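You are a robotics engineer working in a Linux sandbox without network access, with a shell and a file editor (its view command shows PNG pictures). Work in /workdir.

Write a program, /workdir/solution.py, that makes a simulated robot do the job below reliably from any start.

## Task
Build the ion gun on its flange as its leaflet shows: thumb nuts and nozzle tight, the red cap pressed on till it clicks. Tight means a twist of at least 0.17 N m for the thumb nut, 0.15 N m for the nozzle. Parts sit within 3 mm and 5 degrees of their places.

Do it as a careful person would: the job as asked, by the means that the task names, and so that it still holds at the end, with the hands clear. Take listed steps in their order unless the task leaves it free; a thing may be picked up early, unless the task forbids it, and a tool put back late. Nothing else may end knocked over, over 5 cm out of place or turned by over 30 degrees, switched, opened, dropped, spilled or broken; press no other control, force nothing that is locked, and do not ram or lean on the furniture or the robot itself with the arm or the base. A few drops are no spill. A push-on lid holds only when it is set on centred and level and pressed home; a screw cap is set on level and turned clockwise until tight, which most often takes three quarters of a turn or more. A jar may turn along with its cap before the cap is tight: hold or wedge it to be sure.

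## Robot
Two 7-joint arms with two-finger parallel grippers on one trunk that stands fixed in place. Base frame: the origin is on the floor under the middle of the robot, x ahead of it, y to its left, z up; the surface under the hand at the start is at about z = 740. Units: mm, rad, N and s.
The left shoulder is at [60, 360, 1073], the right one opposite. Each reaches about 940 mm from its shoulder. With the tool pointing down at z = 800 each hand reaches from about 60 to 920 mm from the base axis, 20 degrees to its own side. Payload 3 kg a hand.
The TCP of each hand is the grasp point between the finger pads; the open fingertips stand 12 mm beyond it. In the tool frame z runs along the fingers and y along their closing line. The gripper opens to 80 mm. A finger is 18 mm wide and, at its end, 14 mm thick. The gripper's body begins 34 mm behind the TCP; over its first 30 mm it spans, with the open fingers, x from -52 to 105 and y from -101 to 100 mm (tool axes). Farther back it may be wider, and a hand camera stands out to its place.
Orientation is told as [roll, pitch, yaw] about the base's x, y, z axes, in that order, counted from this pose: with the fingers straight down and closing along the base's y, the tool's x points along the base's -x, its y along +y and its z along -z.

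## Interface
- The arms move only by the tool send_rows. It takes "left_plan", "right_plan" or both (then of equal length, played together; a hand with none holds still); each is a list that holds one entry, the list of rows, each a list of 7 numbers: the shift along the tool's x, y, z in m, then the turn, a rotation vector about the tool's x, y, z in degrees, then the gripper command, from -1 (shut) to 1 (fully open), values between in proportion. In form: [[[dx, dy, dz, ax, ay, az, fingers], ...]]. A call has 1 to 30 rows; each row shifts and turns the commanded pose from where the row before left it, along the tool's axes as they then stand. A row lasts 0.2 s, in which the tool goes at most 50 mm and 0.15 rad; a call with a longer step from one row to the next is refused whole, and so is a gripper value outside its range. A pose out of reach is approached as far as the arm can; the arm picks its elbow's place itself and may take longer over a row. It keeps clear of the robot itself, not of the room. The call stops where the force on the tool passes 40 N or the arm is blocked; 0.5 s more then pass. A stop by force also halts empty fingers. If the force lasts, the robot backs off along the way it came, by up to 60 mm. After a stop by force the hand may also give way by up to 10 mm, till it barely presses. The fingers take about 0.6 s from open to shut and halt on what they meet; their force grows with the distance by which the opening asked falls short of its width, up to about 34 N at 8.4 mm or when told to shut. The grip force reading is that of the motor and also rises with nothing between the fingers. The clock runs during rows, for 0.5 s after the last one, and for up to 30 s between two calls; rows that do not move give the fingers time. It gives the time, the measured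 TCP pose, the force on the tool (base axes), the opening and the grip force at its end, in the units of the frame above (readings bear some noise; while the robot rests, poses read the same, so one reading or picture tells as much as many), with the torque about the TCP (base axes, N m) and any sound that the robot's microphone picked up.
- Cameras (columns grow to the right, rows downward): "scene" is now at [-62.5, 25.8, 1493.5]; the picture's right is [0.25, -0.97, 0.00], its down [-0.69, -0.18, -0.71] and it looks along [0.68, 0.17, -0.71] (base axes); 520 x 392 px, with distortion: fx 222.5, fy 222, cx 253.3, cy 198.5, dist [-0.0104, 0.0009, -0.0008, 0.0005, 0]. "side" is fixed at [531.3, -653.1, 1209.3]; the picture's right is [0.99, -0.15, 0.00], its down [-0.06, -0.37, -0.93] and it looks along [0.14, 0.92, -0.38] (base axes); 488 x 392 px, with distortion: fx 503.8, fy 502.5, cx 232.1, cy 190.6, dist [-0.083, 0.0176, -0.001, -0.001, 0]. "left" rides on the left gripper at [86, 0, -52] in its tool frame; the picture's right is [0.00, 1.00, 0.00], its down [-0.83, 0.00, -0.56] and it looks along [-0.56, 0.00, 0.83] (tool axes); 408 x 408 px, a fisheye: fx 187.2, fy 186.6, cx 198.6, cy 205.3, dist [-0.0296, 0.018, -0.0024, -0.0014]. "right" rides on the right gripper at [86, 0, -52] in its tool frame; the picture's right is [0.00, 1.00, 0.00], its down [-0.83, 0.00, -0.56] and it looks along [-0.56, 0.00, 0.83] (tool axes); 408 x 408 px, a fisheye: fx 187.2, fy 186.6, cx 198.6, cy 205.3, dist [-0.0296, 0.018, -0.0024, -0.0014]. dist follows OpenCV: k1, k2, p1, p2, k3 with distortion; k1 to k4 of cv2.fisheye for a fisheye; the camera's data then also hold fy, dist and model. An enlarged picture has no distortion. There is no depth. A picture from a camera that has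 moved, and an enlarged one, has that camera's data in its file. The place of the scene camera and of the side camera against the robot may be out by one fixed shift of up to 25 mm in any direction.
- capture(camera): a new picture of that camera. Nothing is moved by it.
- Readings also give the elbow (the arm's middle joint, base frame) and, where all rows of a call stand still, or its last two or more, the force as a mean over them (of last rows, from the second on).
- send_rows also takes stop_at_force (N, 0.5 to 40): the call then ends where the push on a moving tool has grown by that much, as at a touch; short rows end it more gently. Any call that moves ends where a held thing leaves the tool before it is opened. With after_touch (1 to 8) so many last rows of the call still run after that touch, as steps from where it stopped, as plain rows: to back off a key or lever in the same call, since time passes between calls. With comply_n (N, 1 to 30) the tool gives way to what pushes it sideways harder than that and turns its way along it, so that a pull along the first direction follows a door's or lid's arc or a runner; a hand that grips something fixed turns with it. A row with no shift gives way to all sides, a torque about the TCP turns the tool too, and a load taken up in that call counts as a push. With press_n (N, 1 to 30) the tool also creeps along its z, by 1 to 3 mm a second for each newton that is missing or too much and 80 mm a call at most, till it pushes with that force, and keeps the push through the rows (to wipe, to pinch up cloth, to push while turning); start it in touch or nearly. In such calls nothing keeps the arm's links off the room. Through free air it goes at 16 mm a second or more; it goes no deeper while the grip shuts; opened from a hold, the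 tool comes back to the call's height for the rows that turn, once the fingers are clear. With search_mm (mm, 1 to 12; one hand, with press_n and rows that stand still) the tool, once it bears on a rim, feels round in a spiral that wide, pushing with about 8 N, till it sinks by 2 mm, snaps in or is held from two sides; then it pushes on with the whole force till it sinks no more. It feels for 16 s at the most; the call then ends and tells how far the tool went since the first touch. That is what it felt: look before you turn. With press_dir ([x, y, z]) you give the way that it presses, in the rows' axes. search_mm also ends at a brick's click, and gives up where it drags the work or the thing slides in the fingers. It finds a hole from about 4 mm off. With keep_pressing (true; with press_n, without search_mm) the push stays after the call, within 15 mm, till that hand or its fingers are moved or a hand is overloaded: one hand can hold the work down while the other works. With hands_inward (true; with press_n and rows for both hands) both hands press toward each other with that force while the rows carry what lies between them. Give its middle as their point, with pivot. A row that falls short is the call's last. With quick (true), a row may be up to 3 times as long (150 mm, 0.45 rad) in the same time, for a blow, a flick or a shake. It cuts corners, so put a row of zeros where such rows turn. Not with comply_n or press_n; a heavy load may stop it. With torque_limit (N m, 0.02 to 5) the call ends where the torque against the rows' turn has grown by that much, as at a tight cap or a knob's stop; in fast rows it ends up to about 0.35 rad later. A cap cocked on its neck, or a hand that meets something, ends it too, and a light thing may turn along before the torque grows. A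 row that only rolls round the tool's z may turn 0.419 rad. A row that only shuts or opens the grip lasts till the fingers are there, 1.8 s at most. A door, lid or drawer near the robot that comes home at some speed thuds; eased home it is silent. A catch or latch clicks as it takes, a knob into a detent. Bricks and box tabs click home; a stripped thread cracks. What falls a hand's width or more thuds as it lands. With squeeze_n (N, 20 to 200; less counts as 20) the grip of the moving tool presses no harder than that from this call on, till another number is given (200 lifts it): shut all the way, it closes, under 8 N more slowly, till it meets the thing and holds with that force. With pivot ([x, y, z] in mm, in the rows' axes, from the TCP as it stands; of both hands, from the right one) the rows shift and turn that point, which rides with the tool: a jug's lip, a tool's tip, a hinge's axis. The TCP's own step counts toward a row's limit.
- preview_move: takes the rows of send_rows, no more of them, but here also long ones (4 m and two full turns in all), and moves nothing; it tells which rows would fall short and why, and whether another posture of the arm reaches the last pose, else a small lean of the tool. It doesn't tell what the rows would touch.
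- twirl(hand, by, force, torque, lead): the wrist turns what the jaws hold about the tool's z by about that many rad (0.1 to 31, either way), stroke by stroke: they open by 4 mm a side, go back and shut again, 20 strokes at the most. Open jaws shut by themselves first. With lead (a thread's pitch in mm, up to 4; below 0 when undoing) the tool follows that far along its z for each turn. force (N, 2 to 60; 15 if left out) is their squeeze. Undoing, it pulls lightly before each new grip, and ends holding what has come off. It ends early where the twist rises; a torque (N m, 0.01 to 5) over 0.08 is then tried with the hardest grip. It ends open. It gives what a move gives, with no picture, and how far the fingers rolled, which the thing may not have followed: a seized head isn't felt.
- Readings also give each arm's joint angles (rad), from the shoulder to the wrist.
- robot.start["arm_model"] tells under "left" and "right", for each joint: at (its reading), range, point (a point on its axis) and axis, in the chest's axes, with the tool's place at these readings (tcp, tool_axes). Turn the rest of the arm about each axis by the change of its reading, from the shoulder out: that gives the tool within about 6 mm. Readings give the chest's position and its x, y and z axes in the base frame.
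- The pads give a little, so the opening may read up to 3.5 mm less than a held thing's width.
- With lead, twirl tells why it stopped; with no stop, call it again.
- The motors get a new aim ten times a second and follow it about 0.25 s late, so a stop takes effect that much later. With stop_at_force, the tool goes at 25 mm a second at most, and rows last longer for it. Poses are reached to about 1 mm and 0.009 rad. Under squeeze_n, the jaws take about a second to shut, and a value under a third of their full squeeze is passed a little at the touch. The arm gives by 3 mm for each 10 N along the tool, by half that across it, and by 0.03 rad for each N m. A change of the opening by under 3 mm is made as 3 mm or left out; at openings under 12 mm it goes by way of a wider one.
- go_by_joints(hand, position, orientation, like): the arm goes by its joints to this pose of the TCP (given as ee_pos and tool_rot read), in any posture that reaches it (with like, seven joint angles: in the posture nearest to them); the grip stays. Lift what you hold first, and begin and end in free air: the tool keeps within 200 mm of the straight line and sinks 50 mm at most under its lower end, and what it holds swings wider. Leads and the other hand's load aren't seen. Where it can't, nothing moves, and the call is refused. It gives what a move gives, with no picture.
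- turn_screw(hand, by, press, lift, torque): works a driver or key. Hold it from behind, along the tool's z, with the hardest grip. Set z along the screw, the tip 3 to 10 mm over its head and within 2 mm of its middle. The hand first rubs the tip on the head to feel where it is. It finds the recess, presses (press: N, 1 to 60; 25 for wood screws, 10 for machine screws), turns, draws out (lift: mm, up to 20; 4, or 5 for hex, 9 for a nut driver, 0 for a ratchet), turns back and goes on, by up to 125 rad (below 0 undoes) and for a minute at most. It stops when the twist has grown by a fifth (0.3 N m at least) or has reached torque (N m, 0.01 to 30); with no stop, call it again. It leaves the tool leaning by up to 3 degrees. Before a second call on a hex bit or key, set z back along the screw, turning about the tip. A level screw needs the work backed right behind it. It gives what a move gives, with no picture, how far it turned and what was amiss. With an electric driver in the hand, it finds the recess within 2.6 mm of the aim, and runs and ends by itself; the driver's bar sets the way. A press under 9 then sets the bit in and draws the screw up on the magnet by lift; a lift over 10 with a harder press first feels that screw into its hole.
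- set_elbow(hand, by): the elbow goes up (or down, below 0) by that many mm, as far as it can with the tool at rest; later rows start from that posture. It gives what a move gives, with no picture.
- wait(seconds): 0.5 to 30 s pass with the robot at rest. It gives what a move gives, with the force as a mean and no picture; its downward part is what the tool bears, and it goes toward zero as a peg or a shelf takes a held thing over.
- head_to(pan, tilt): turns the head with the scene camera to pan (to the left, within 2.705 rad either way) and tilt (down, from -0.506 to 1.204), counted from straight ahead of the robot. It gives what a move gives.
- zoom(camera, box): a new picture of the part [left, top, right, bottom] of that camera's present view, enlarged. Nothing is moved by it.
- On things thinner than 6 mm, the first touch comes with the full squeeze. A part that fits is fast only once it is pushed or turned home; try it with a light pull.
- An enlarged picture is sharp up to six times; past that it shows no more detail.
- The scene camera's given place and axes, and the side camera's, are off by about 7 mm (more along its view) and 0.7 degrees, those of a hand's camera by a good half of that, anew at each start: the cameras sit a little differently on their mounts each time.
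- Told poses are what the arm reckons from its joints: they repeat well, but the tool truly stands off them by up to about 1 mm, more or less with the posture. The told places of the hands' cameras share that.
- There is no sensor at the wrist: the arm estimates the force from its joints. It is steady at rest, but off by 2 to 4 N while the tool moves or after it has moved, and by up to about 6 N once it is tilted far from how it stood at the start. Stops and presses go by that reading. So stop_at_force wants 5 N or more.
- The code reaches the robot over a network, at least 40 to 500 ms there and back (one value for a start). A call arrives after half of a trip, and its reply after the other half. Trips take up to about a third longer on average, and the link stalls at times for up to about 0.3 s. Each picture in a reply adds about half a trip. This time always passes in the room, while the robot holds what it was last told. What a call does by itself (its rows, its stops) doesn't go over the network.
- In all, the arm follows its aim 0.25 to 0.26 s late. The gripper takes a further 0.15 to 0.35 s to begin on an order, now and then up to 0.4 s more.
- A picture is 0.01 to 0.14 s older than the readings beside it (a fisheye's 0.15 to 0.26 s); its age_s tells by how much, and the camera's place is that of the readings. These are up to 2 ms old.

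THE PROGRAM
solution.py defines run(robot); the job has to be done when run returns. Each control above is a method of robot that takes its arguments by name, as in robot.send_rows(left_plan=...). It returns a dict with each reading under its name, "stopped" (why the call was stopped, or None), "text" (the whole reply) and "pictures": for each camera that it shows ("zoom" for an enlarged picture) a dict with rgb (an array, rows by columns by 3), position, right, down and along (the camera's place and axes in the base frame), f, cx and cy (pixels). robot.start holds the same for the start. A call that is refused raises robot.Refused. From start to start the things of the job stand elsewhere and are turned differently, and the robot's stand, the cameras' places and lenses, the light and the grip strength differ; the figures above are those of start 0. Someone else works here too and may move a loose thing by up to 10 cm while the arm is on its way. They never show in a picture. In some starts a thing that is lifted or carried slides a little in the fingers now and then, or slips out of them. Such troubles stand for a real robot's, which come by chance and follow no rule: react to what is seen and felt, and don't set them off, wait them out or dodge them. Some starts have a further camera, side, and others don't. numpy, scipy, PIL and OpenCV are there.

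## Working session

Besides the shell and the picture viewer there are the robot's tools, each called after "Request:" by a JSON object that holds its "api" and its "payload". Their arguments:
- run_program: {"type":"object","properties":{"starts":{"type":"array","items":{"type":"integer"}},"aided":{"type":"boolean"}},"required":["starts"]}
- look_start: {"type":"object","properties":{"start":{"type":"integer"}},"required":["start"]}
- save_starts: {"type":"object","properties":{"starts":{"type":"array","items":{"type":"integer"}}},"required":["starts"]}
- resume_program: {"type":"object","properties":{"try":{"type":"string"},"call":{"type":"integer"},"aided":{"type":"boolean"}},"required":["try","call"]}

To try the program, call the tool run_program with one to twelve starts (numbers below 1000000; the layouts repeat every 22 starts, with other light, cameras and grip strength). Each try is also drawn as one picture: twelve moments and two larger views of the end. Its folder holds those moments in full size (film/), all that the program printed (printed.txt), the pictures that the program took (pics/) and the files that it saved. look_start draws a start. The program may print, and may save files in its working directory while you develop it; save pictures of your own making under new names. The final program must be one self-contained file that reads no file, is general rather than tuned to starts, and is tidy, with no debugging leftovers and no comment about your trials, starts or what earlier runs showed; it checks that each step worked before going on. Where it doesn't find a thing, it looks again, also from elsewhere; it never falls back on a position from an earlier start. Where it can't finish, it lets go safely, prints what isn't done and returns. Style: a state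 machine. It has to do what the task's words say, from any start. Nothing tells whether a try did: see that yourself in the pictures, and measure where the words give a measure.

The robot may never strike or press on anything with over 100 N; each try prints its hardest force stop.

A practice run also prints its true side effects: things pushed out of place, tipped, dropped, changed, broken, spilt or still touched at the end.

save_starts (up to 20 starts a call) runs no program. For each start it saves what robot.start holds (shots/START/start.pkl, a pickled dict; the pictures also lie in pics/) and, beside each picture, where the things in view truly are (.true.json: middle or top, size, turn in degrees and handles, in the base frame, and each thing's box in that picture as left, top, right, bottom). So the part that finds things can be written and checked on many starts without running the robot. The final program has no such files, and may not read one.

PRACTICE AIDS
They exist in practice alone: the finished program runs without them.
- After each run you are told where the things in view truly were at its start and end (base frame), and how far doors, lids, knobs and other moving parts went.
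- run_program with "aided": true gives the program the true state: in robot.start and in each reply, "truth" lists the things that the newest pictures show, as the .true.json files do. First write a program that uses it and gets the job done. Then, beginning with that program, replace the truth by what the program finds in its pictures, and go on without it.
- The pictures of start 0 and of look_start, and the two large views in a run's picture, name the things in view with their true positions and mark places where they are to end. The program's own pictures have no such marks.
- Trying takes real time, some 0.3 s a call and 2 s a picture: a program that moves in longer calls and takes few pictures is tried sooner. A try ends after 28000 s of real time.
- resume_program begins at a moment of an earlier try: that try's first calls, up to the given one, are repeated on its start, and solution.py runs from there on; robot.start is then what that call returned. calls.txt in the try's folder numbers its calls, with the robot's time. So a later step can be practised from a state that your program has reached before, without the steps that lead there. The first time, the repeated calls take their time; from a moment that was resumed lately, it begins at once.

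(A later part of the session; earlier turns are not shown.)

```bash
cd /workdir && ls -la . src dev runs | head -100 && cat src/a_head.py src/b_shapes.py
```

```text
.:
total 84
drwxr-xr-x  9 agent agent  4096 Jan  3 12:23 .
drwxr-xr-x 22 root  root   4096 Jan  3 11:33 ..
drwxr-xr-x  2 agent agent  4096 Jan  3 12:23 __pycache__
drwxr-xr-x  2 agent agent  4096 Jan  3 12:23 dev
drwxr-xr-x  2 agent agent  4096 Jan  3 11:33 pics
drwxr-xr-x 22 agent agent  4096 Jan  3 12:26 runs
drwxr-xr-x 22 agent agent  4096 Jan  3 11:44 shots
-rw-r--r--  1 agent agent 43577 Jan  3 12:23 solution.py
drwxr-xr-x  2 agent agent  4096 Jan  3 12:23 src
drwxr-xr-x  3 agent agent  4096 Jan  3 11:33 start0

dev:
total 88
drwxr-xr-x 2 agent agent  4096 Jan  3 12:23 .
drwxr-xr-x 9 agent agent  4096 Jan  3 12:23 ..
-rw-r--r-- 1 agent agent  3187 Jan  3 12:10 ba0.py
-rw-r--r-- 1 agent agent  1032 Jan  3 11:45 base.py
-rw-r--r-- 1 agent agent  1011 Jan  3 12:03 base2.py
-rwxr-xr-x 1 agent agent   203 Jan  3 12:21 build.sh
-rw-r--r-- 1 agent agent   558 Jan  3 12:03 cam.py
-rw-r--r-- 1 agent agent 42006 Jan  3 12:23 core.py
-rw-r--r-- 1 agent agent  1571 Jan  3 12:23 hk_survey.py
-rw-r--r-- 1 agent agent   669 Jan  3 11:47 mont.py
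-rw-r--r-- 1 agent agent   996 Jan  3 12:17 survey0.py
-rw-r--r-- 1 agent agent   926 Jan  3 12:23 t_map.py

runs:
total 88
drwxr-xr-x 22 agent agent 4096 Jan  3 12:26 .
drwxr-xr-x  9 agent agent 4096 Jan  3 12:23 ..
drwxr-xr-x  3 agent agent 4096 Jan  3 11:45 002_start1
drwxr-xr-x  4 agent agent 4096 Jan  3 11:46 003_start0
drwxr-xr-x  4 agent agent 4096 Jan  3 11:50 004_start0
drwxr-xr-x  4 agent agent 4096 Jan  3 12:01 005_start0
drwxr-xr-x  4 agent agent 4096 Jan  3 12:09 006_start0
drwxr-xr-x  4 agent agent 4096 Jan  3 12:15 007_start0
drwxr-xr-x  4 agent agent 4096 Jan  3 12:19 008_start10
drwxr-xr-x  4 agent agent 4096 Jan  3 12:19 008_start7
drwxr-xr-x  4 agent agent 4096 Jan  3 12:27 009_start0
drwxr-xr-x  4 agent agent 4096 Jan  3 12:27 009_start1
drwxr-xr-x  4 agent agent 4096 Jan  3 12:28 009_start10
drwxr-xr-x  4 agent agent 4096 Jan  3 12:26 009_start12
drwxr-xr-x  4 agent agent 4096 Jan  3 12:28 009_start15
drwxr-xr-x  4 agent agent 4096 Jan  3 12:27 009_start17
drwxr-xr-x  4 agent agent 4096 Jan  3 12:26 009_start18
drwxr-xr-x  4 agent agent 4096 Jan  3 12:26 009_start19
drwxr-xr-x  4 agent agent 4096 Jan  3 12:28 009_start2
drwxr-xr-x  4 agent agent 4096 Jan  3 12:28 009_start6
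drwxr-xr-x  4 agent agent 4096 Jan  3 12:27 009_start7
drwxr-xr-x  4 agent agent 4096 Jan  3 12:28 009_start8

src:
total 56
drwxr-xr-x 2 agent agent  4096 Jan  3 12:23 .
drwxr-xr-x 9 agent agent  4096 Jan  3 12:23 ..
-rw-r--r-- 1 agent agent  2406 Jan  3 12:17 a_head.py
-rw-r--r-- 1 agent agent  7937 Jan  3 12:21 b_shapes.py
-rw-r--r-- 1 agent agent 11150 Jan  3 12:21 c_vision.py
-rw-r--r-- 1 agent agent  8513 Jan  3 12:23 d_hand.py
-rw-r--r-- 1 agent agent 12000 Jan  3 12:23 e_bench.py
"""Builds the ion gun on its flange, in the order of its leaflet.

Parts are found by matching their outlines in the hand cameras' pictures. Each
one is picked up, stood upright on a free spot if need be, measured in the
fingers, fitted and checked. Units are mm, rad and N.
"""
from dataclasses import dataclass, field
from itertools import product

import cv2
import numpy as np
from scipy.optimize import least_squares
from scipy.spatial import cKDTree
from scipy.spatial.transform import Rotation

DEG = np.pi / 180
UP = np.array([0.0, 0.0, 1.0])


# --------------------------------------------------------------------------- geometry

def turn(vector):
    return Rotation.from_rotvec(vector).as_matrix()


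def turn_y(angle):
    c, s = np.cos(angle), np.sin(angle)
    return np.array([[c, 0, s], [0, 1, 0], [-s, 0, c]])


def turn_z(angle):
    c, s = np.cos(angle), np.sin(angle)
    return np.array([[c, -s, 0], [s, c, 0], [0, 0, 1]])


def polar(radius, angle, z=0.0):
    return np.array([radius * np.cos(angle), radius * np.sin(angle), z])


def unit(v):
    return v / np.maximum(np.linalg.norm(v, axis=-1, keepdims=True), 1e-9)


def wrap(angle, period=2 * np.pi):
    return (angle + period / 2) % period - period / 2


def grid(*axes):
    return np.stack(np.meshgrid(*axes, indexing="ij"), -1)


@dataclass
class Frame:
    """A place and an orientation; maps its own coordinates to those outside."""
    pos: np.ndarray
    rot: np.ndarray = field(default_factory=lambda: np.eye(3))

    def __call__(self, points):
        return np.asarray(points) @ self.rot.T + self.pos

    def __matmul__(self, other):
        return Frame(self(other.pos), self.rot @ other.rot)

    def local(self, points):
        return (np.asarray(points) - self.pos) @ self.rot

    def inverse(self):
        return Frame(-self.pos @ self.rot, self.rot.T)

    def shifted(self, by):
        return Frame(self.pos + by, self.rot)

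    @property
    def axis(self):
        return self.rot[:, 2]

    @property
    def tilt(self):
        return float(np.arccos(np.clip(self.rot[2, 2], -1, 1)))

    @property
    def heading(self):
        return float(np.arctan2(self.rot[1, 0], self.rot[0, 0]))


TOOL_DOWN = np.diag([-1.0, 1.0, -1.0])


def tool_rot(yaw, pitch):
    """Tool axes with a level closing line. A positive pitch lifts the camera's side."""
    return turn_z(yaw) @ turn_y(pitch) @ TOOL_DOWN


# --------------------------------------------------------------------------- the parts

def tube(radius, z0, z1, at=(0.0, 0.0), top=None):
    """A cylinder, or a cone if `top` gives another radius at z1."""
    return radius, radius if top is None else top, z0, z1, at[0], at[1]


def circle(radius, z, at=(0.0, 0.0)):
    return radius, z, at[0], at[1]


class Shape:
    """A union of upright tubes with circles marked on it; z runs up the finished gun."""

    def __init__(self, tubes, marks=(), spacing=0.8, shown=True):
        self.tubes = np.array(tubes, float)
        self.spacing, self.shown = spacing, shown
        self.height = self.tubes[:, 3].max()
        self.middle = np.array([0, 0, self.height / 2])
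        rims = sorted({(r, z, x, y) for r0, r1, z0, z1, x, y in tubes for r, z in ((r0, z0), (r1, z1))})
        self.hulls = [np.vstack([self._ring(r0, z0, x, y, 2.0)[0], self._ring(r1, z1, x, y, 2.0)[0]])
                      for r0, r1, z0, z1, x, y in tubes]
        self.corners = np.vstack(self.hulls)
        self.size = np.linalg.norm(self.corners - self.middle, axis=1).max()
        self.radius = np.hypot(*self.corners[:, :2].T).max()
        rings = [self._ring(*rim, spacing) for rim in rims] if shown else []
        rings = [(p[~self._buried(p)], t[~self._buried(p)]) for p, t in rings]
        rings += [self._ring(*mark, spacing) for mark in marks]
        self.points = np.vstack([p for p, _ in rings])
        self.tangents = np.vstack([t for _, t in rings])
        self.skin = self._skin()

    @staticmethod
    def _ring(radius, z, x, y, spacing):
        count = max(12, round(2 * np.pi * radius / spacing))
        angle = 2 * np.pi * np.arange(count) / count
        c, s, zero = np.cos(angle), np.sin(angle), np.zeros(count)
        return (np.stack([x + radius * c, y + radius * s, zero + z], 1),
                np.stack([-s, c, zero], 1) * 2 * np.pi * radius / count)

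    def _buried(self, points):
        r0, r1, z0, z1, x, y = self.tubes.T[..., None]
        inside = np.hypot(points[:, 0] - x, points[:, 1] - y) < np.minimum(r0, r1) - 0.2
        return (inside & (points[:, 2] > z0 - 0.01) & (points[:, 2] < z1 + 0.01)).any(0)

    def _skin(self):
        """Points all over the surface, for clearance checks."""
        rings = []
        for r0, r1, z0, z1, x, y in self.tubes:
            for u in np.linspace(0, 1, int((z1 - z0) / 4) + 2):
                rings.append(self._ring(r0 + u * (r1 - r0), z0 + u * (z1 - z0), x, y, 2.5)[0])
            for r, z in ((r0, z0), (r1, z1)):
                rings += [self._ring(inner, z, x, y, 6.0)[0] for inner in np.arange(r - 6, 1, -6)]
        return np.vstack(rings)

    def hides(self, points, eye, grow=-0.15):
        """Which of the points the shape covers for the eye (all in its own frame)."""
        r0, r1, z0, z1, x, y = self.tubes.T[..., None]
        ray = eye - points
        dz = np.where(np.abs(ray[:, 2]) < 1e-6, 1e-6, ray[:, 2])
        ends = (z0 - grow - points[:, 2]) / dz, (z1 + grow - points[:, 2]) / dz
        near, far = np.maximum(np.minimum(*ends), 0), np.minimum(np.maximum(*ends), 1)
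        slope = (r1 - r0) / (z1 - z0)
        px, py, r, dr = points[:, 0] - x, points[:, 1] - y, r0 + grow + slope * (points[:, 2] - z0), slope * dz
        a = ray[:, 0] ** 2 + ray[:, 1] ** 2 - dr ** 2
        b = px * ray[:, 0] + py * ray[:, 1] - r * dr
        c = px ** 2 + py ** 2 - r ** 2
        closest = np.clip(-b / np.maximum(a, 1e-9), near, far)
        depth = np.minimum.reduce([(a * s + 2 * b) * s + c for s in (near, far, closest)])
        return ((near < far) & (depth < 0)).any(0)

    def outline(self, eye):
        """The edges seen from the eye: points, and tangents as long as each one's share."""
        points, tangents = [self.points], [self.tangents]
        for r0, r1, z0, z1, x, y in self.tubes if self.shown else ():
            away = np.hypot(eye[0] - x, eye[1] - y)
            radius_at_eye = r0 + (r1 - r0) * (eye[2] - z0) / (z1 - z0)
            if abs(radius_at_eye) < away:
                count = max(1, round((z1 - z0) / self.spacing))
                for side in (-1, 1):
                    angle = np.arctan2(eye[1] - y, eye[0] - x) + side * np.arccos(radius_at_eye / away)
                    foot, top = polar(r0, angle, z0) + (x, y, 0), polar(r1, angle, z1) + (x, y, 0)
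                    points.append(foot + (np.arange(count)[:, None] + 0.5) / count * (top - foot))
                    tangents.append(np.tile((top - foot) / count, (count, 1)))
        points, tangents = np.vstack(points), np.vstack(tangents)
        seen = ~self.hides(points, eye)
        return points[seen], tangents[seen]


@dataclass(eq=False)
class Kind:
    name: str
    colour: str
    shape: Shape
    count: int = 1
    grip: tuple = ()            # radius, bottom and top of the band that the fingers take
    either_way: bool = False    # may go in upside down
    plate: bool = False


ROD_CIRCLE, ROD_RADIUS, ROD_TOP = 37.3, 2.85, 70.0
ROD_ANGLES = (0.0, 120 * DEG, -120 * DEG)
RODS = [polar(ROD_CIRCLE, angle)[:2] for angle in ROD_ANGLES]
PIN_TOP, POST, POST_TOP = 16.2, (-42.2, 0.0), 12.4
FLANGE_HEIGHT, MAT_HEIGHT = 18.0, 12.0


def spacer(name, colour, height):
    shape = Shape([tube(6.65, 0, height)], [circle(3.3, 0), circle(3.3, height)])
    return Kind(name, colour, shape, 3, (6.65, 0, height), either_way=True)


def plate(name, colour, thickness, boss, bore, height):
    tubes = [tube(28, 0, thickness), tube(boss, thickness, height)] + [tube(9.5, 0, thickness, at) for at in RODS]
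    marks = [circle(bore, height)] + [circle(3.3, thickness, at) for at in RODS]
    return Kind(name, colour, Shape(tubes, marks, 1.2), 1, (boss, thickness, height), plate=True)


MAGNET = Kind("ring magnet", "black", Shape([tube(14.5, 0, 10)], [circle(3.3, 0), circle(3.3, 10)]),
              1, (14.5, 0, 10), either_way=True)
CATHODE = Kind("cathode", "grey", Shape([tube(8.75, 0, 10)], [circle(3.3, 0), circle(8.75, 7.3)]), 1, (8.75, 0, 10))
LONG = spacer("long spacer", "grey", 24)
MEDIUM = spacer("medium spacer", "pink", 16)
SHORT = spacer("short spacer", "brown", 13)
ANODE = plate("anode plate", "copper", 3, 16.5, 10.8, 14)
EXTRACTOR = plate("extractor plate", "black", 3, 13, 6.2, 12)
FRONT = plate("front plate", "grey", 2, 9.8, 6.8, 12)
NUT = Kind("thumb nut", "brass", Shape([tube(6.65, 0, 10), tube(12.25, 10, 20)], [circle(3.2, 0), circle(3.2, 20)]),
           3, (12.25, 10, 20))
INSERT = Kind("aperture insert", "brass", Shape([tube(6.25, 0, 5), tube(8.2, 5, 15)], [circle(1.1, 15)]),
              1, (8.2, 5, 15))
NOZZLE = Kind("nozzle", "grey", Shape([tube(13, 0, 30), tube(13, 30, 35, top=5.5)],
                                      [circle(10.3, 0), circle(13, 17.5), circle(3.7, 35)]), 1, (13, 0, 30))
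CAP = Kind("red cap", "red", Shape([tube(6.65, 0, 14.5)], [circle(3.3, 0), circle(6.65, 9.5)]), 1, (6.65, 0, 14.5))
PEG = Kind("peg", "grey", Shape([tube(2.35, 0, 5)]), 16)
HOLDER = Kind("holder", "grey", Shape([tube(10.5, 0, 6)], [circle(6.7, 6)]))
KINDS = (ANODE, EXTRACTOR, FRONT, NOZZLE, MAGNET, NUT, HOLDER, CATHODE, INSERT, LONG, MEDIUM, SHORT, CAP, PEG)

FLANGE = Shape([tube(56, -FLANGE_HEIGHT, 0), tube(ROD_RADIUS, 0, PIN_TOP), tube(6.4, 0, 5, POST),
                tube(ROD_RADIUS, 5, POST_TOP, POST)] + [tube(ROD_RADIUS, 0, ROD_TOP, at) for at in RODS],
               [circle(4, 0, polar(45.8, a * DEG)) for a in (30, -30, 60, -60, 150, -150)], shown=False)
CRADLE = Shape([tube(66, -FLANGE_HEIGHT, -8)])     # the blocks that keep the flange in place


@dataclass(eq=False)
class Thing:
    kind: Kind
    frame: Frame
    score: float = 0.0      # how much of the pictures it explains
    match: float = 0.0      # the share of its edges that the pictures show

    @property
    def middle(self):
        return self.frame(self.kind.shape.middle)

    @property
    def skin(self):
        return self.frame(self.kind.shape.skin)
```

```bash
cd /workdir && cat src/c_vision.py src/d_hand.py
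```

```text
# --------------------------------------------------------------------------- pictures

CAMERA = Frame(np.array([86.0, 0, -52]), np.array([[0, -0.827, -0.562], [1, 0, 0], [0, -0.562, 0.827]]))

# Colours as (log red/green, log blue/green), after a white balance on the green table.
TABLE_TINT, MAT_TINT = np.array([-0.165, -0.21]), np.array([-0.30, 0.32])
TINTS = {
    "grey": [(0.03, -0.09), (0.0, -0.02), (0.05, -0.16)],
    "black": [(0.02, -0.05)],
    "pink": [(0.38, 0.02), (0.32, 0.14), (0.2, -0.02)],
    "brown": [(0.32, -0.42), (0.3, -0.25), (0.24, -0.1)],
    "copper": [(0.55, -0.65), (0.42, -0.45), (0.8, -0.85)],
    "brass": [(0.26, -0.95), (0.2, -0.7), (0.24, -1.25), (0.1, -0.5)],
    "red": [(1.5, -0.1), (1.15, -0.1), (0.85, -0.1)],
}


def sample(image, uv):
    uv = np.asarray(uv, np.float32)
    flat = uv.reshape(-1, 2)
    padded = np.zeros((-(-len(flat) // 1024) * 1024, 2), np.float32)
    padded[:len(flat)] = flat
    values = cv2.remap(image, padded.reshape(-1, 1024, 2), None, cv2.INTER_LINEAR)
    return values.reshape(len(padded), -1)[:len(flat)].reshape(uv.shape[:-1] + image.shape[2:])


def tint_of(rgb):
    logs = np.log(np.maximum(rgb, 0) + 4)
    return logs[..., ::2] - logs[..., 1:2]


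class View:
    """A picture without distortion, with its camera."""

    def __init__(self, rgb, frame, f, centre, known=None):
        self.rgb, self.frame, self.f, self.centre = rgb, frame, f, np.asarray(centre, float)
        self.known = np.ones(rgb.shape[:2], np.float32) if known is None else known
        self._edges = {}

    def project(self, points):
        local = self.frame.local(points)
        return self.centre + self.f * local[..., :2] / np.maximum(local[..., 2:], 1e-3)

    def scale(self, point):
        return self.f / self.frame.local(point)[2]

    def shows(self, points):
        return sample(self.known, self.project(points)) > 0.5

    def silhouette(self, hulls, offset=(0, 0), size=None):
        mask = np.zeros(self.rgb.shape[:2] if size is None else (size, size), np.float32)
        for hull in hulls:
            if self.frame.local(hull)[:, 2].min() > 1:
                corners = np.clip((self.project(hull) - offset) * 8, -2e5, 2e5).astype(np.int32)
                cv2.fillConvexPoly(mask, cv2.convexHull(corners), 1.0, shift=3)
        return mask

    def patch(self, point, radius, scale):
        """The part round a point, as a camera aimed at it would see it with `scale` pixels a mm."""
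        along = unit(point - self.frame.pos)
        down = unit(np.cross(along, self.frame.rot[:, 0]))
        frame = Frame(self.frame.pos, np.stack([np.cross(down, along), down, along], 1))
        half, f = int(np.ceil(radius * scale)), scale * np.linalg.norm(point - self.frame.pos)
        source = np.array([[self.f, 0, self.centre[0]], [0, self.f, self.centre[1]], [0, 0, 1]])
        warp = source @ self.frame.rot.T @ frame.rot @ np.linalg.inv([[f, 0, half], [0, f, half], [0, 0, 1]])
        shrink = self.scale(point) / scale
        rgb = cv2.GaussianBlur(self.rgb, (0, 0), 0.4 * shrink) if shrink > 1.3 else self.rgb
        size = (2 * half + 1,) * 2
        rgb = cv2.warpPerspective(rgb, warp, size, flags=cv2.INTER_CUBIC | cv2.WARP_INVERSE_MAP,
                                  borderMode=cv2.BORDER_REPLICATE)
        known = cv2.warpPerspective(self.known, warp, size, flags=cv2.INTER_LINEAR | cv2.WARP_INVERSE_MAP)
        return View(rgb, frame, f, (half, half), known)

    def edges(self, blur):
        """Per pixel: (cos, sin) of twice the edge's direction, each up to 1, and the edge's squared contrast."""
        if blur not in self._edges:
            image = cv2.GaussianBlur(np.sqrt(np.maximum(self.rgb, 0) + 8), (0, 0), blur)
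            image = 2 * image - image.mean(2, keepdims=True)
            gx, gy = (cv2.Sobel(image, cv2.CV_32F, *d, scale=blur / 8) for d in ((1, 0), (0, 1)))
            xx, xy, yy = (gx * gx).sum(2), (gx * gy).sum(2), (gy * gy).sum(2)
            power = xx + yy
            floor = max(0.03, 6 * np.median(power))
            self._edges[blur] = np.dstack([(xx - yy) / (power + floor), 2 * xy / (power + floor), power])
        return self._edges[blur]

    def ground(self):
        """How far each pixel's tint is from the table's and from the mat's."""
        tint = tint_of(cv2.GaussianBlur(self.rgb, (0, 0), 0.7))
        return np.linalg.norm(tint - TABLE_TINT, axis=2), np.linalg.norm(tint - MAT_TINT, axis=2)

    def evidence(self, colour):
        """1 where a pixel has a part's colour, -1 where it is table or mat, in between for other things."""
        rgb = cv2.GaussianBlur(self.rgb, (0, 0), 0.7)
        tint = tint_of(rgb)
        span = MAT_TINT - TABLE_TINT
        share = np.clip((tint - TABLE_TINT) @ span / (span @ span), 0, 1)
        off_ground = np.linalg.norm(tint - TABLE_TINT - share[..., None] * span, axis=2) / (1 + 0.7 * share)
        solid = np.clip((off_ground - 0.06) / 0.07, 0, 1)
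        off = np.min([np.linalg.norm(tint - t, axis=2) / (0.11 + 0.12 * np.hypot(*t)) for t in TINTS[colour]], 0)
        own = np.clip(1.8 - off, 0, 1)
        if colour in ("grey", "black"):
            dark = np.clip((85 - rgb.mean(2)) / 20, 0, 1)
            own *= dark if colour == "black" else 1 - 0.7 * dark
        return ((solid * (0.6 + 1.4 * own) - 1) * self.known).astype(np.float32)


def strokes(shape, frame, view, covers=()):
    """The shape's edges in a view: own points, pixels, unit normals and lengths in pixels."""
    points, tangents = shape.outline(frame.local(view.frame.pos))
    for cover, where in covers:
        seen = ~cover.hides(where.local(frame(points)), where.local(view.frame.pos))
        points, tangents = points[seen], tangents[seen]
    uv = view.project(frame(points))
    along = view.project(frame(points + tangents)) - uv
    return points, uv, unit(along[:, ::-1] * (1, -1)), np.linalg.norm(along, axis=1)


def doubled(normals):
    return np.stack([normals[:, 0] ** 2 - normals[:, 1] ** 2, 2 * normals[:, 0] * normals[:, 1]], 1)


EDGE_PRICE, AREA_WORTH = 0.3, 0.15


def search(shape, colour, views, frames, shifts, scale, covers=()):
    """Tries each frame at each of its shifts. Returns (score, frame) for each one's best shift, best first."""
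    centre = np.mean([frame(shape.middle) for frame in frames], 0)
    half = int(np.ceil(1.15 * shape.size * scale)) + 2
    spread = max(np.linalg.norm(frame(shape.middle) - centre) for frame in frames)
    spread += np.linalg.norm(shifts, axis=1).max() + 2
    totals = np.zeros((len(frames), len(shifts)))
    for view in views:
        patch = view.patch(centre, half / scale + spread, scale)
        area = patch.evidence(colour) * AREA_WORTH / scale ** 2 if colour else np.zeros_like(patch.known)
        known = cv2.GaussianBlur(patch.known, (0, 0), 1.0)
        image = np.dstack([patch.edges(1.0)[..., :2] * known[..., None], known, area])
        for total, frame in zip(totals, frames):
            middle = frame(shape.middle)
            corner = patch.project(middle) - half
            _, uv, normals, lengths = strokes(shape, frame, patch, covers)
            template = np.zeros((2 * half + 1, 2 * half + 1, 4), np.float32)
            u, v = np.clip(np.round(uv - corner).astype(int), 0, 2 * half).T
            worth = np.column_stack([doubled(normals), np.full(len(uv), -EDGE_PRICE), np.zeros(len(uv))])
            np.add.at(template, (v, u), worth * lengths[:, None] / scale)
            if colour:
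                template[..., 3] = patch.silhouette([frame(h) for h in shape.hulls], corner, 2 * half + 1)
            total += sample(cv2.matchTemplate(image, template, cv2.TM_CCORR), patch.project(middle + shifts) - half)
    found = [(total.max() / len(views), frame.shifted(shifts[total.argmax()])) for total, frame in zip(totals, frames)]
    return sorted(found, key=lambda item: -item[0])


def refine(shape, views, place, leeway, reaches, covers=()):
    """Pulls the shape's edges onto those of the pictures.

    place(values, view) gives the shape's frame; each value is expected within its `leeway`
    of zero. Each round looks for edges as many mm away as its entry in `reaches` says.
    """
    leeway = np.asarray(leeway, float)
    values = np.zeros(len(leeway))
    for reach in reaches:
        normal_matrix, pull = np.diag(leeway ** -2), -values * leeway ** -2
        for view in views:
            frame = place(values, view)
            points, uv, normals, lengths = strokes(shape, frame, view, covers)
            if not len(points):
                continue
            scale = view.scale(frame(shape.middle))
            span = max(reach * scale, 1.5)
            steps = np.arange(-np.ceil(2 * span) - 1, np.ceil(2 * span) + 2) / 2
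            edges = sample(view.edges(1.0), uv[:, None] + steps[:, None] * normals[:, None])
            facing = np.maximum((edges[..., :2] * doubled(normals)[:, None]).sum(2), 0)
            contrast = np.sqrt(edges[..., 2])
            peak = (contrast[:, 1:-1] >= contrast[:, :-2]) & (contrast[:, 1:-1] > contrast[:, 2:])
            merit = peak * (facing ** 2 * contrast ** 0.5 * np.exp(-(steps / span) ** 2))[:, 1:-1]
            row, best = np.arange(len(uv)), merit.argmax(1) + 1
            before, at, after = (contrast[row, best + k] for k in (-1, 0, 1))
            miss = (steps[best] + 0.25 * (after - before) / np.maximum(2 * at - before - after, 1e-6)) / scale
            weight = (merit.max(1) > 0) * facing[row, best] ** 2 * lengths / scale * sample(view.known, uv)
            weight /= (0.3 + 0.6 / scale) ** 2 * (1 + (miss / (0.5 * span / scale)) ** 2)
            slopes = np.stack([((view.project(place(values + 1e-3 * step, view)(points)) - uv) * normals).sum(1)
                               for step in np.diag(leeway)], 1) / (1e-3 * leeway * scale)
            normal_matrix += slopes.T @ (slopes * weight[:, None])
            pull += slopes.T @ (weight * np.where(weight > 0, miss, 0))
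        values = values + np.linalg.solve(normal_matrix, pull)
    return values


def judge(shape, colour, views, frame, covers=()):
    """How much of the pictures the shape explains there, and the share of its edges that they show."""
    score = shown = length = 0.0
    for view in views:
        _, uv, normals, lengths = strokes(shape, frame, view, covers)
        if not len(uv):
            continue
        scale = view.scale(frame(shape.middle))
        lengths = lengths / scale * sample(view.known, uv)
        edges = sample(view.edges(1.0), uv)
        strength = (edges[:, :2] * doubled(normals)).sum(1)
        score += lengths @ (strength - EDGE_PRICE)
        shown, length = shown + lengths @ strength, length + lengths.sum()
        if colour:
            inside = view.silhouette([frame(hull) for hull in shape.hulls])
            score += AREA_WORTH * (inside * view.evidence(colour)).sum() / scale ** 2
    return score / len(views), shown / max(length, 1e-6)


def nudged(frame, about, shift, spin):
    """The frame turned by `spin` about its own point `about`, then shifted."""
    rot = turn(spin) @ frame.rot
    return Frame(frame(about) + shift - rot @ about, rot)


# --------------------------------------------------------------------------- the hands

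class Trouble(Exception):
    """A step did not work; the state machine decides what to do about it."""


@dataclass(frozen=True, eq=False)
class Pose:
    """A place for the TCP. The yaw is not wrapped, as it tells which way round the wrist gets there."""
    pos: np.ndarray
    yaw: float = 0.0
    pitch: float = 0.0

    @property
    def frame(self):
        return Frame(self.pos, tool_rot(self.yaw, self.pitch))

    def shifted(self, by):
        return Pose(self.pos + by, self.yaw, self.pitch)

    def at_height(self, z):
        return self.shifted((z - self.pos[2]) * UP)

    def toward(self, other, share):
        return Pose(self.pos + share * (other.pos - self.pos), self.yaw + share * (other.yaw - self.yaw),
                    self.pitch + share * (other.pitch - self.pitch))


def gripper_boxes(gap):
    """The gripper as boxes in the tool frame: rows of low and high corners. The first two are the fingertips."""
    h = gap / 2
    finger = [[-9, h, -6, 9, h + 14, 12], [-10, h, -14, 10, h + 20, -6], [-10.5, h, -34, 10.5, h + 26, -14]]
    boxes = [box for x0, y0, z0, x1, y1, z1 in finger for box in ([x0, y0, z0, x1, y1, z1], [x0, -y1, z0, x1, -y0, z1])]
    boxes += [[-19, -102, -48, 19, 102, -34], [-23, -104, -70, 23, 104, -48], [-32, -104, -105, 32, 104, -70],
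              [-52, -16, -80, -29, 16, -43], [70, -15, -70, 92, 15, -38], [86, -15, -76, 105, 15, -48],
              [20, -7, -105, 75, 7, -62], [-48, -48, -250, 48, 48, -100], [-48, -100, -150, 48, 100, -105]]
    return np.array(boxes, float)


def box_corners(boxes):
    return np.stack([boxes[:, [3 * i, 1 + 3 * j, 2 + 3 * k]] for i, j, k in product((0, 1), repeat=3)], 1)


class Hand:
    STEP, TURN = 45.0, 0.14     # a row's greatest shift and turn
    REACH = 713.0               # from the shoulder to the wrist's middle
    WIDE = 80.0

    def __init__(self, robot, side):
        self.robot, self.side = robot, side
        self.outward = 1 if side == "left" else -1
        self.shoulder = np.array(robot.start["chest position"]) + (60, 360 * self.outward, 0)
        self.lens = robot.start["pictures"][side]
        self.mount, self.gains = Frame(np.zeros(3)), np.ones(3, np.float32)
        self.reading = robot.start
        self.aim = self.frame       # the commanded pose, which rows start from
        _, pitch, yaw = self.reading[side + "_tool_rot"]
        self.pose, self.gap = Pose(self.aim.pos, yaw, pitch), self.WIDE

    @property
    def frame(self):
        rot = Rotation.from_euler("xyz", self.reading[self.side + "_tool_rot"]).as_matrix() @ TOOL_DOWN
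        return Frame(np.array(self.reading[self.side + "_ee_pos"], float), rot)

    @property
    def width(self):
        return self.reading[self.side + "_width"]

    @property
    def force(self):
        return np.array(self.reading[self.side + "_ft_force"], float)

    def wrist(self, frame):
        """Where the wrist's middle joint is, when it lies as near to the shoulder as it can."""
        behind = frame.pos - 207 * frame.axis
        home = self.shoulder - behind
        return behind + 88 * unit(home - (home @ frame.axis) * frame.axis)

    def reaches(self, pose):
        arm = self.wrist(pose.frame) - self.shoulder
        twist = (pose.yaw - np.arctan2(arm[1], arm[0])) * self.outward
        return 300 < np.linalg.norm(arm) < self.REACH and -3.4 < twist < 1.8

    def yaws(self, yaw):
        """The ways round to this yaw that are worth trying."""
        return [y for y in wrap(yaw) + 2 * np.pi * np.array([-1, 0, 1]) if -4.2 < y * self.outward < 2.6]

    def rows(self, poses, step, turn_step):
        rows, frame, start = [], self.aim, self.pose
        for end in poses:
            swing = np.hypot(end.yaw - start.yaw, end.pitch - start.pitch)
            count = int(max(np.linalg.norm(end.pos - start.pos) / step, swing / turn_step)) + 1
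            for share in np.arange(1, count + 1) / count:
                goal = start.toward(end, share).frame
                change = frame.inverse() @ goal
                spin = Rotation.from_matrix(change.rot).as_rotvec(degrees=True)
                rows.append([*(change.pos / 1000).tolist(), *spin.tolist(), self.gap / 40 - 1])
                frame = goal
            start = end
        return rows

    def still(self, count):
        return [[0.0] * 6 + [self.gap / 40 - 1]] * count

    def send(self, rows, **options):
        self.reading = self.robot.send_rows(**{self.side + "_plan": [rows]}, **options)
        return self.reading["stopped"]

    def resync(self):
        """Takes the measured pose for the commanded one, after the robot has moved the tool by itself."""
        self.aim = self.frame
        level = self.aim.rot @ TOOL_DOWN
        yaw = self.pose.yaw + wrap(np.arctan2(-level[0, 1], level[1, 1]) - self.pose.yaw)
        self.pose = Pose(self.aim.pos, yaw, np.arctan2(-level[2, 0], level[2, 2]))

    def feel(self, *poses, step=STEP, **options):
        """Goes through the poses. Returns why the robot stopped on the way, or None."""
        rows = self.rows(poses, step, self.TURN)
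        rows += self.still(2)
        for first in range(0, len(rows), 30):
            stopped = self.send(rows[first:first + 30], **options)
            if stopped:
                self.pose = min((a.toward(b, share) for a, b in zip((self.pose,) + poses, poses)
                                 for share in np.linspace(0, 1, 20)),
                                key=lambda p: np.linalg.norm(p.frame(np.eye(3) * 99) - self.frame(np.eye(3) * 99)))
                self.resync()
                return stopped
        self.pose, goal = poses[-1], poses[-1].frame
        if np.linalg.norm(self.frame.pos - goal.pos) < 2.5:
            drift = Rotation.from_matrix(self.frame.rot @ goal.rot.T).as_rotvec()
            self.aim = nudged(goal, np.zeros(3), 0.4 * (self.frame.pos - goal.pos), 0.3 * drift)
        else:
            self.aim = goal
        return None

    def move(self, *poses, **options):
        stopped = self.feel(*poses, **options)
        if stopped:
            raise Trouble(f"the {self.side} hand was stopped: {stopped}")

    def can_move(self, *poses):
        rows = self.rows(poses, 400, 0.6)
        return "every row is in reach" in self.robot.preview_move(**{self.side + "_plan": [rows]})

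    def set_gap(self, gap, **options):
        self.gap = float(np.clip(gap, 0, self.WIDE))
        self.send(self.still(1), **options)

    def shoot(self, point, radius):
        """An enlarged picture of what lies within the radius of the point."""
        x, y, z = (self.frame @ CAMERA).local(point)
        off, lens = np.hypot(x, y), self.lens
        centre = (lens["cx"], lens["cy"]) + lens["f"] * np.arctan2(off, z) * np.array([x, y]) / max(off, 1e-6)
        half = max(34, lens["f"] * np.arctan(radius / np.hypot(off, z)))
        box = np.clip(np.r_[centre - half, centre + half], 0, np.tile(lens["rgb"].shape[1::-1], 2))
        reply = self.robot.zoom(camera=self.side, box=[int(round(edge)) for edge in box])
        return reply["pictures"]["zoom"], self.width

    def view(self, shot):
        """The shot with this camera's corrections, and with the gripper marked as unknown."""
        picture, gap = shot
        axes = Rotation.from_matrix(np.stack([picture[name] for name in ("right", "down", "along")], 1)).as_matrix()
        told = Frame(np.array(picture["position"], float), axes)
        view = View(picture["rgb"].astype(np.float32) * self.gains, told @ self.mount, picture["f"],
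                    (picture["cx"], picture["cy"]))
        boxes = gripper_boxes(gap)[:6].tolist() + [[-19, -70, -60, 19, 70, -34]]
        view.known -= view.silhouette((told @ CAMERA.inverse())(box_corners(np.array(boxes))))
        view.known[[0, -1]] = view.known[:, [0, -1]] = 0
        return view

    def look(self, point, radius):
        return self.view(self.shoot(point, radius))

    def balance(self, shots):
        """Sets the white balance and brightness by the green table."""
        pixels = np.vstack([cv2.blur(picture["rgb"], (5, 5))[::4, ::4].reshape(-1, 3) for picture, _ in shots])
        green = pixels[(np.linalg.norm(tint_of(pixels.astype(float)) - TABLE_TINT, axis=1) < 0.15) & (pixels[:, 1] > 70)]
        if len(green) > 500:
            wanted = 154 * np.exp([TABLE_TINT[0], 0, TABLE_TINT[1]]) - 4
            self.gains = (wanted / np.median(green, 0)).astype(np.float32)
```

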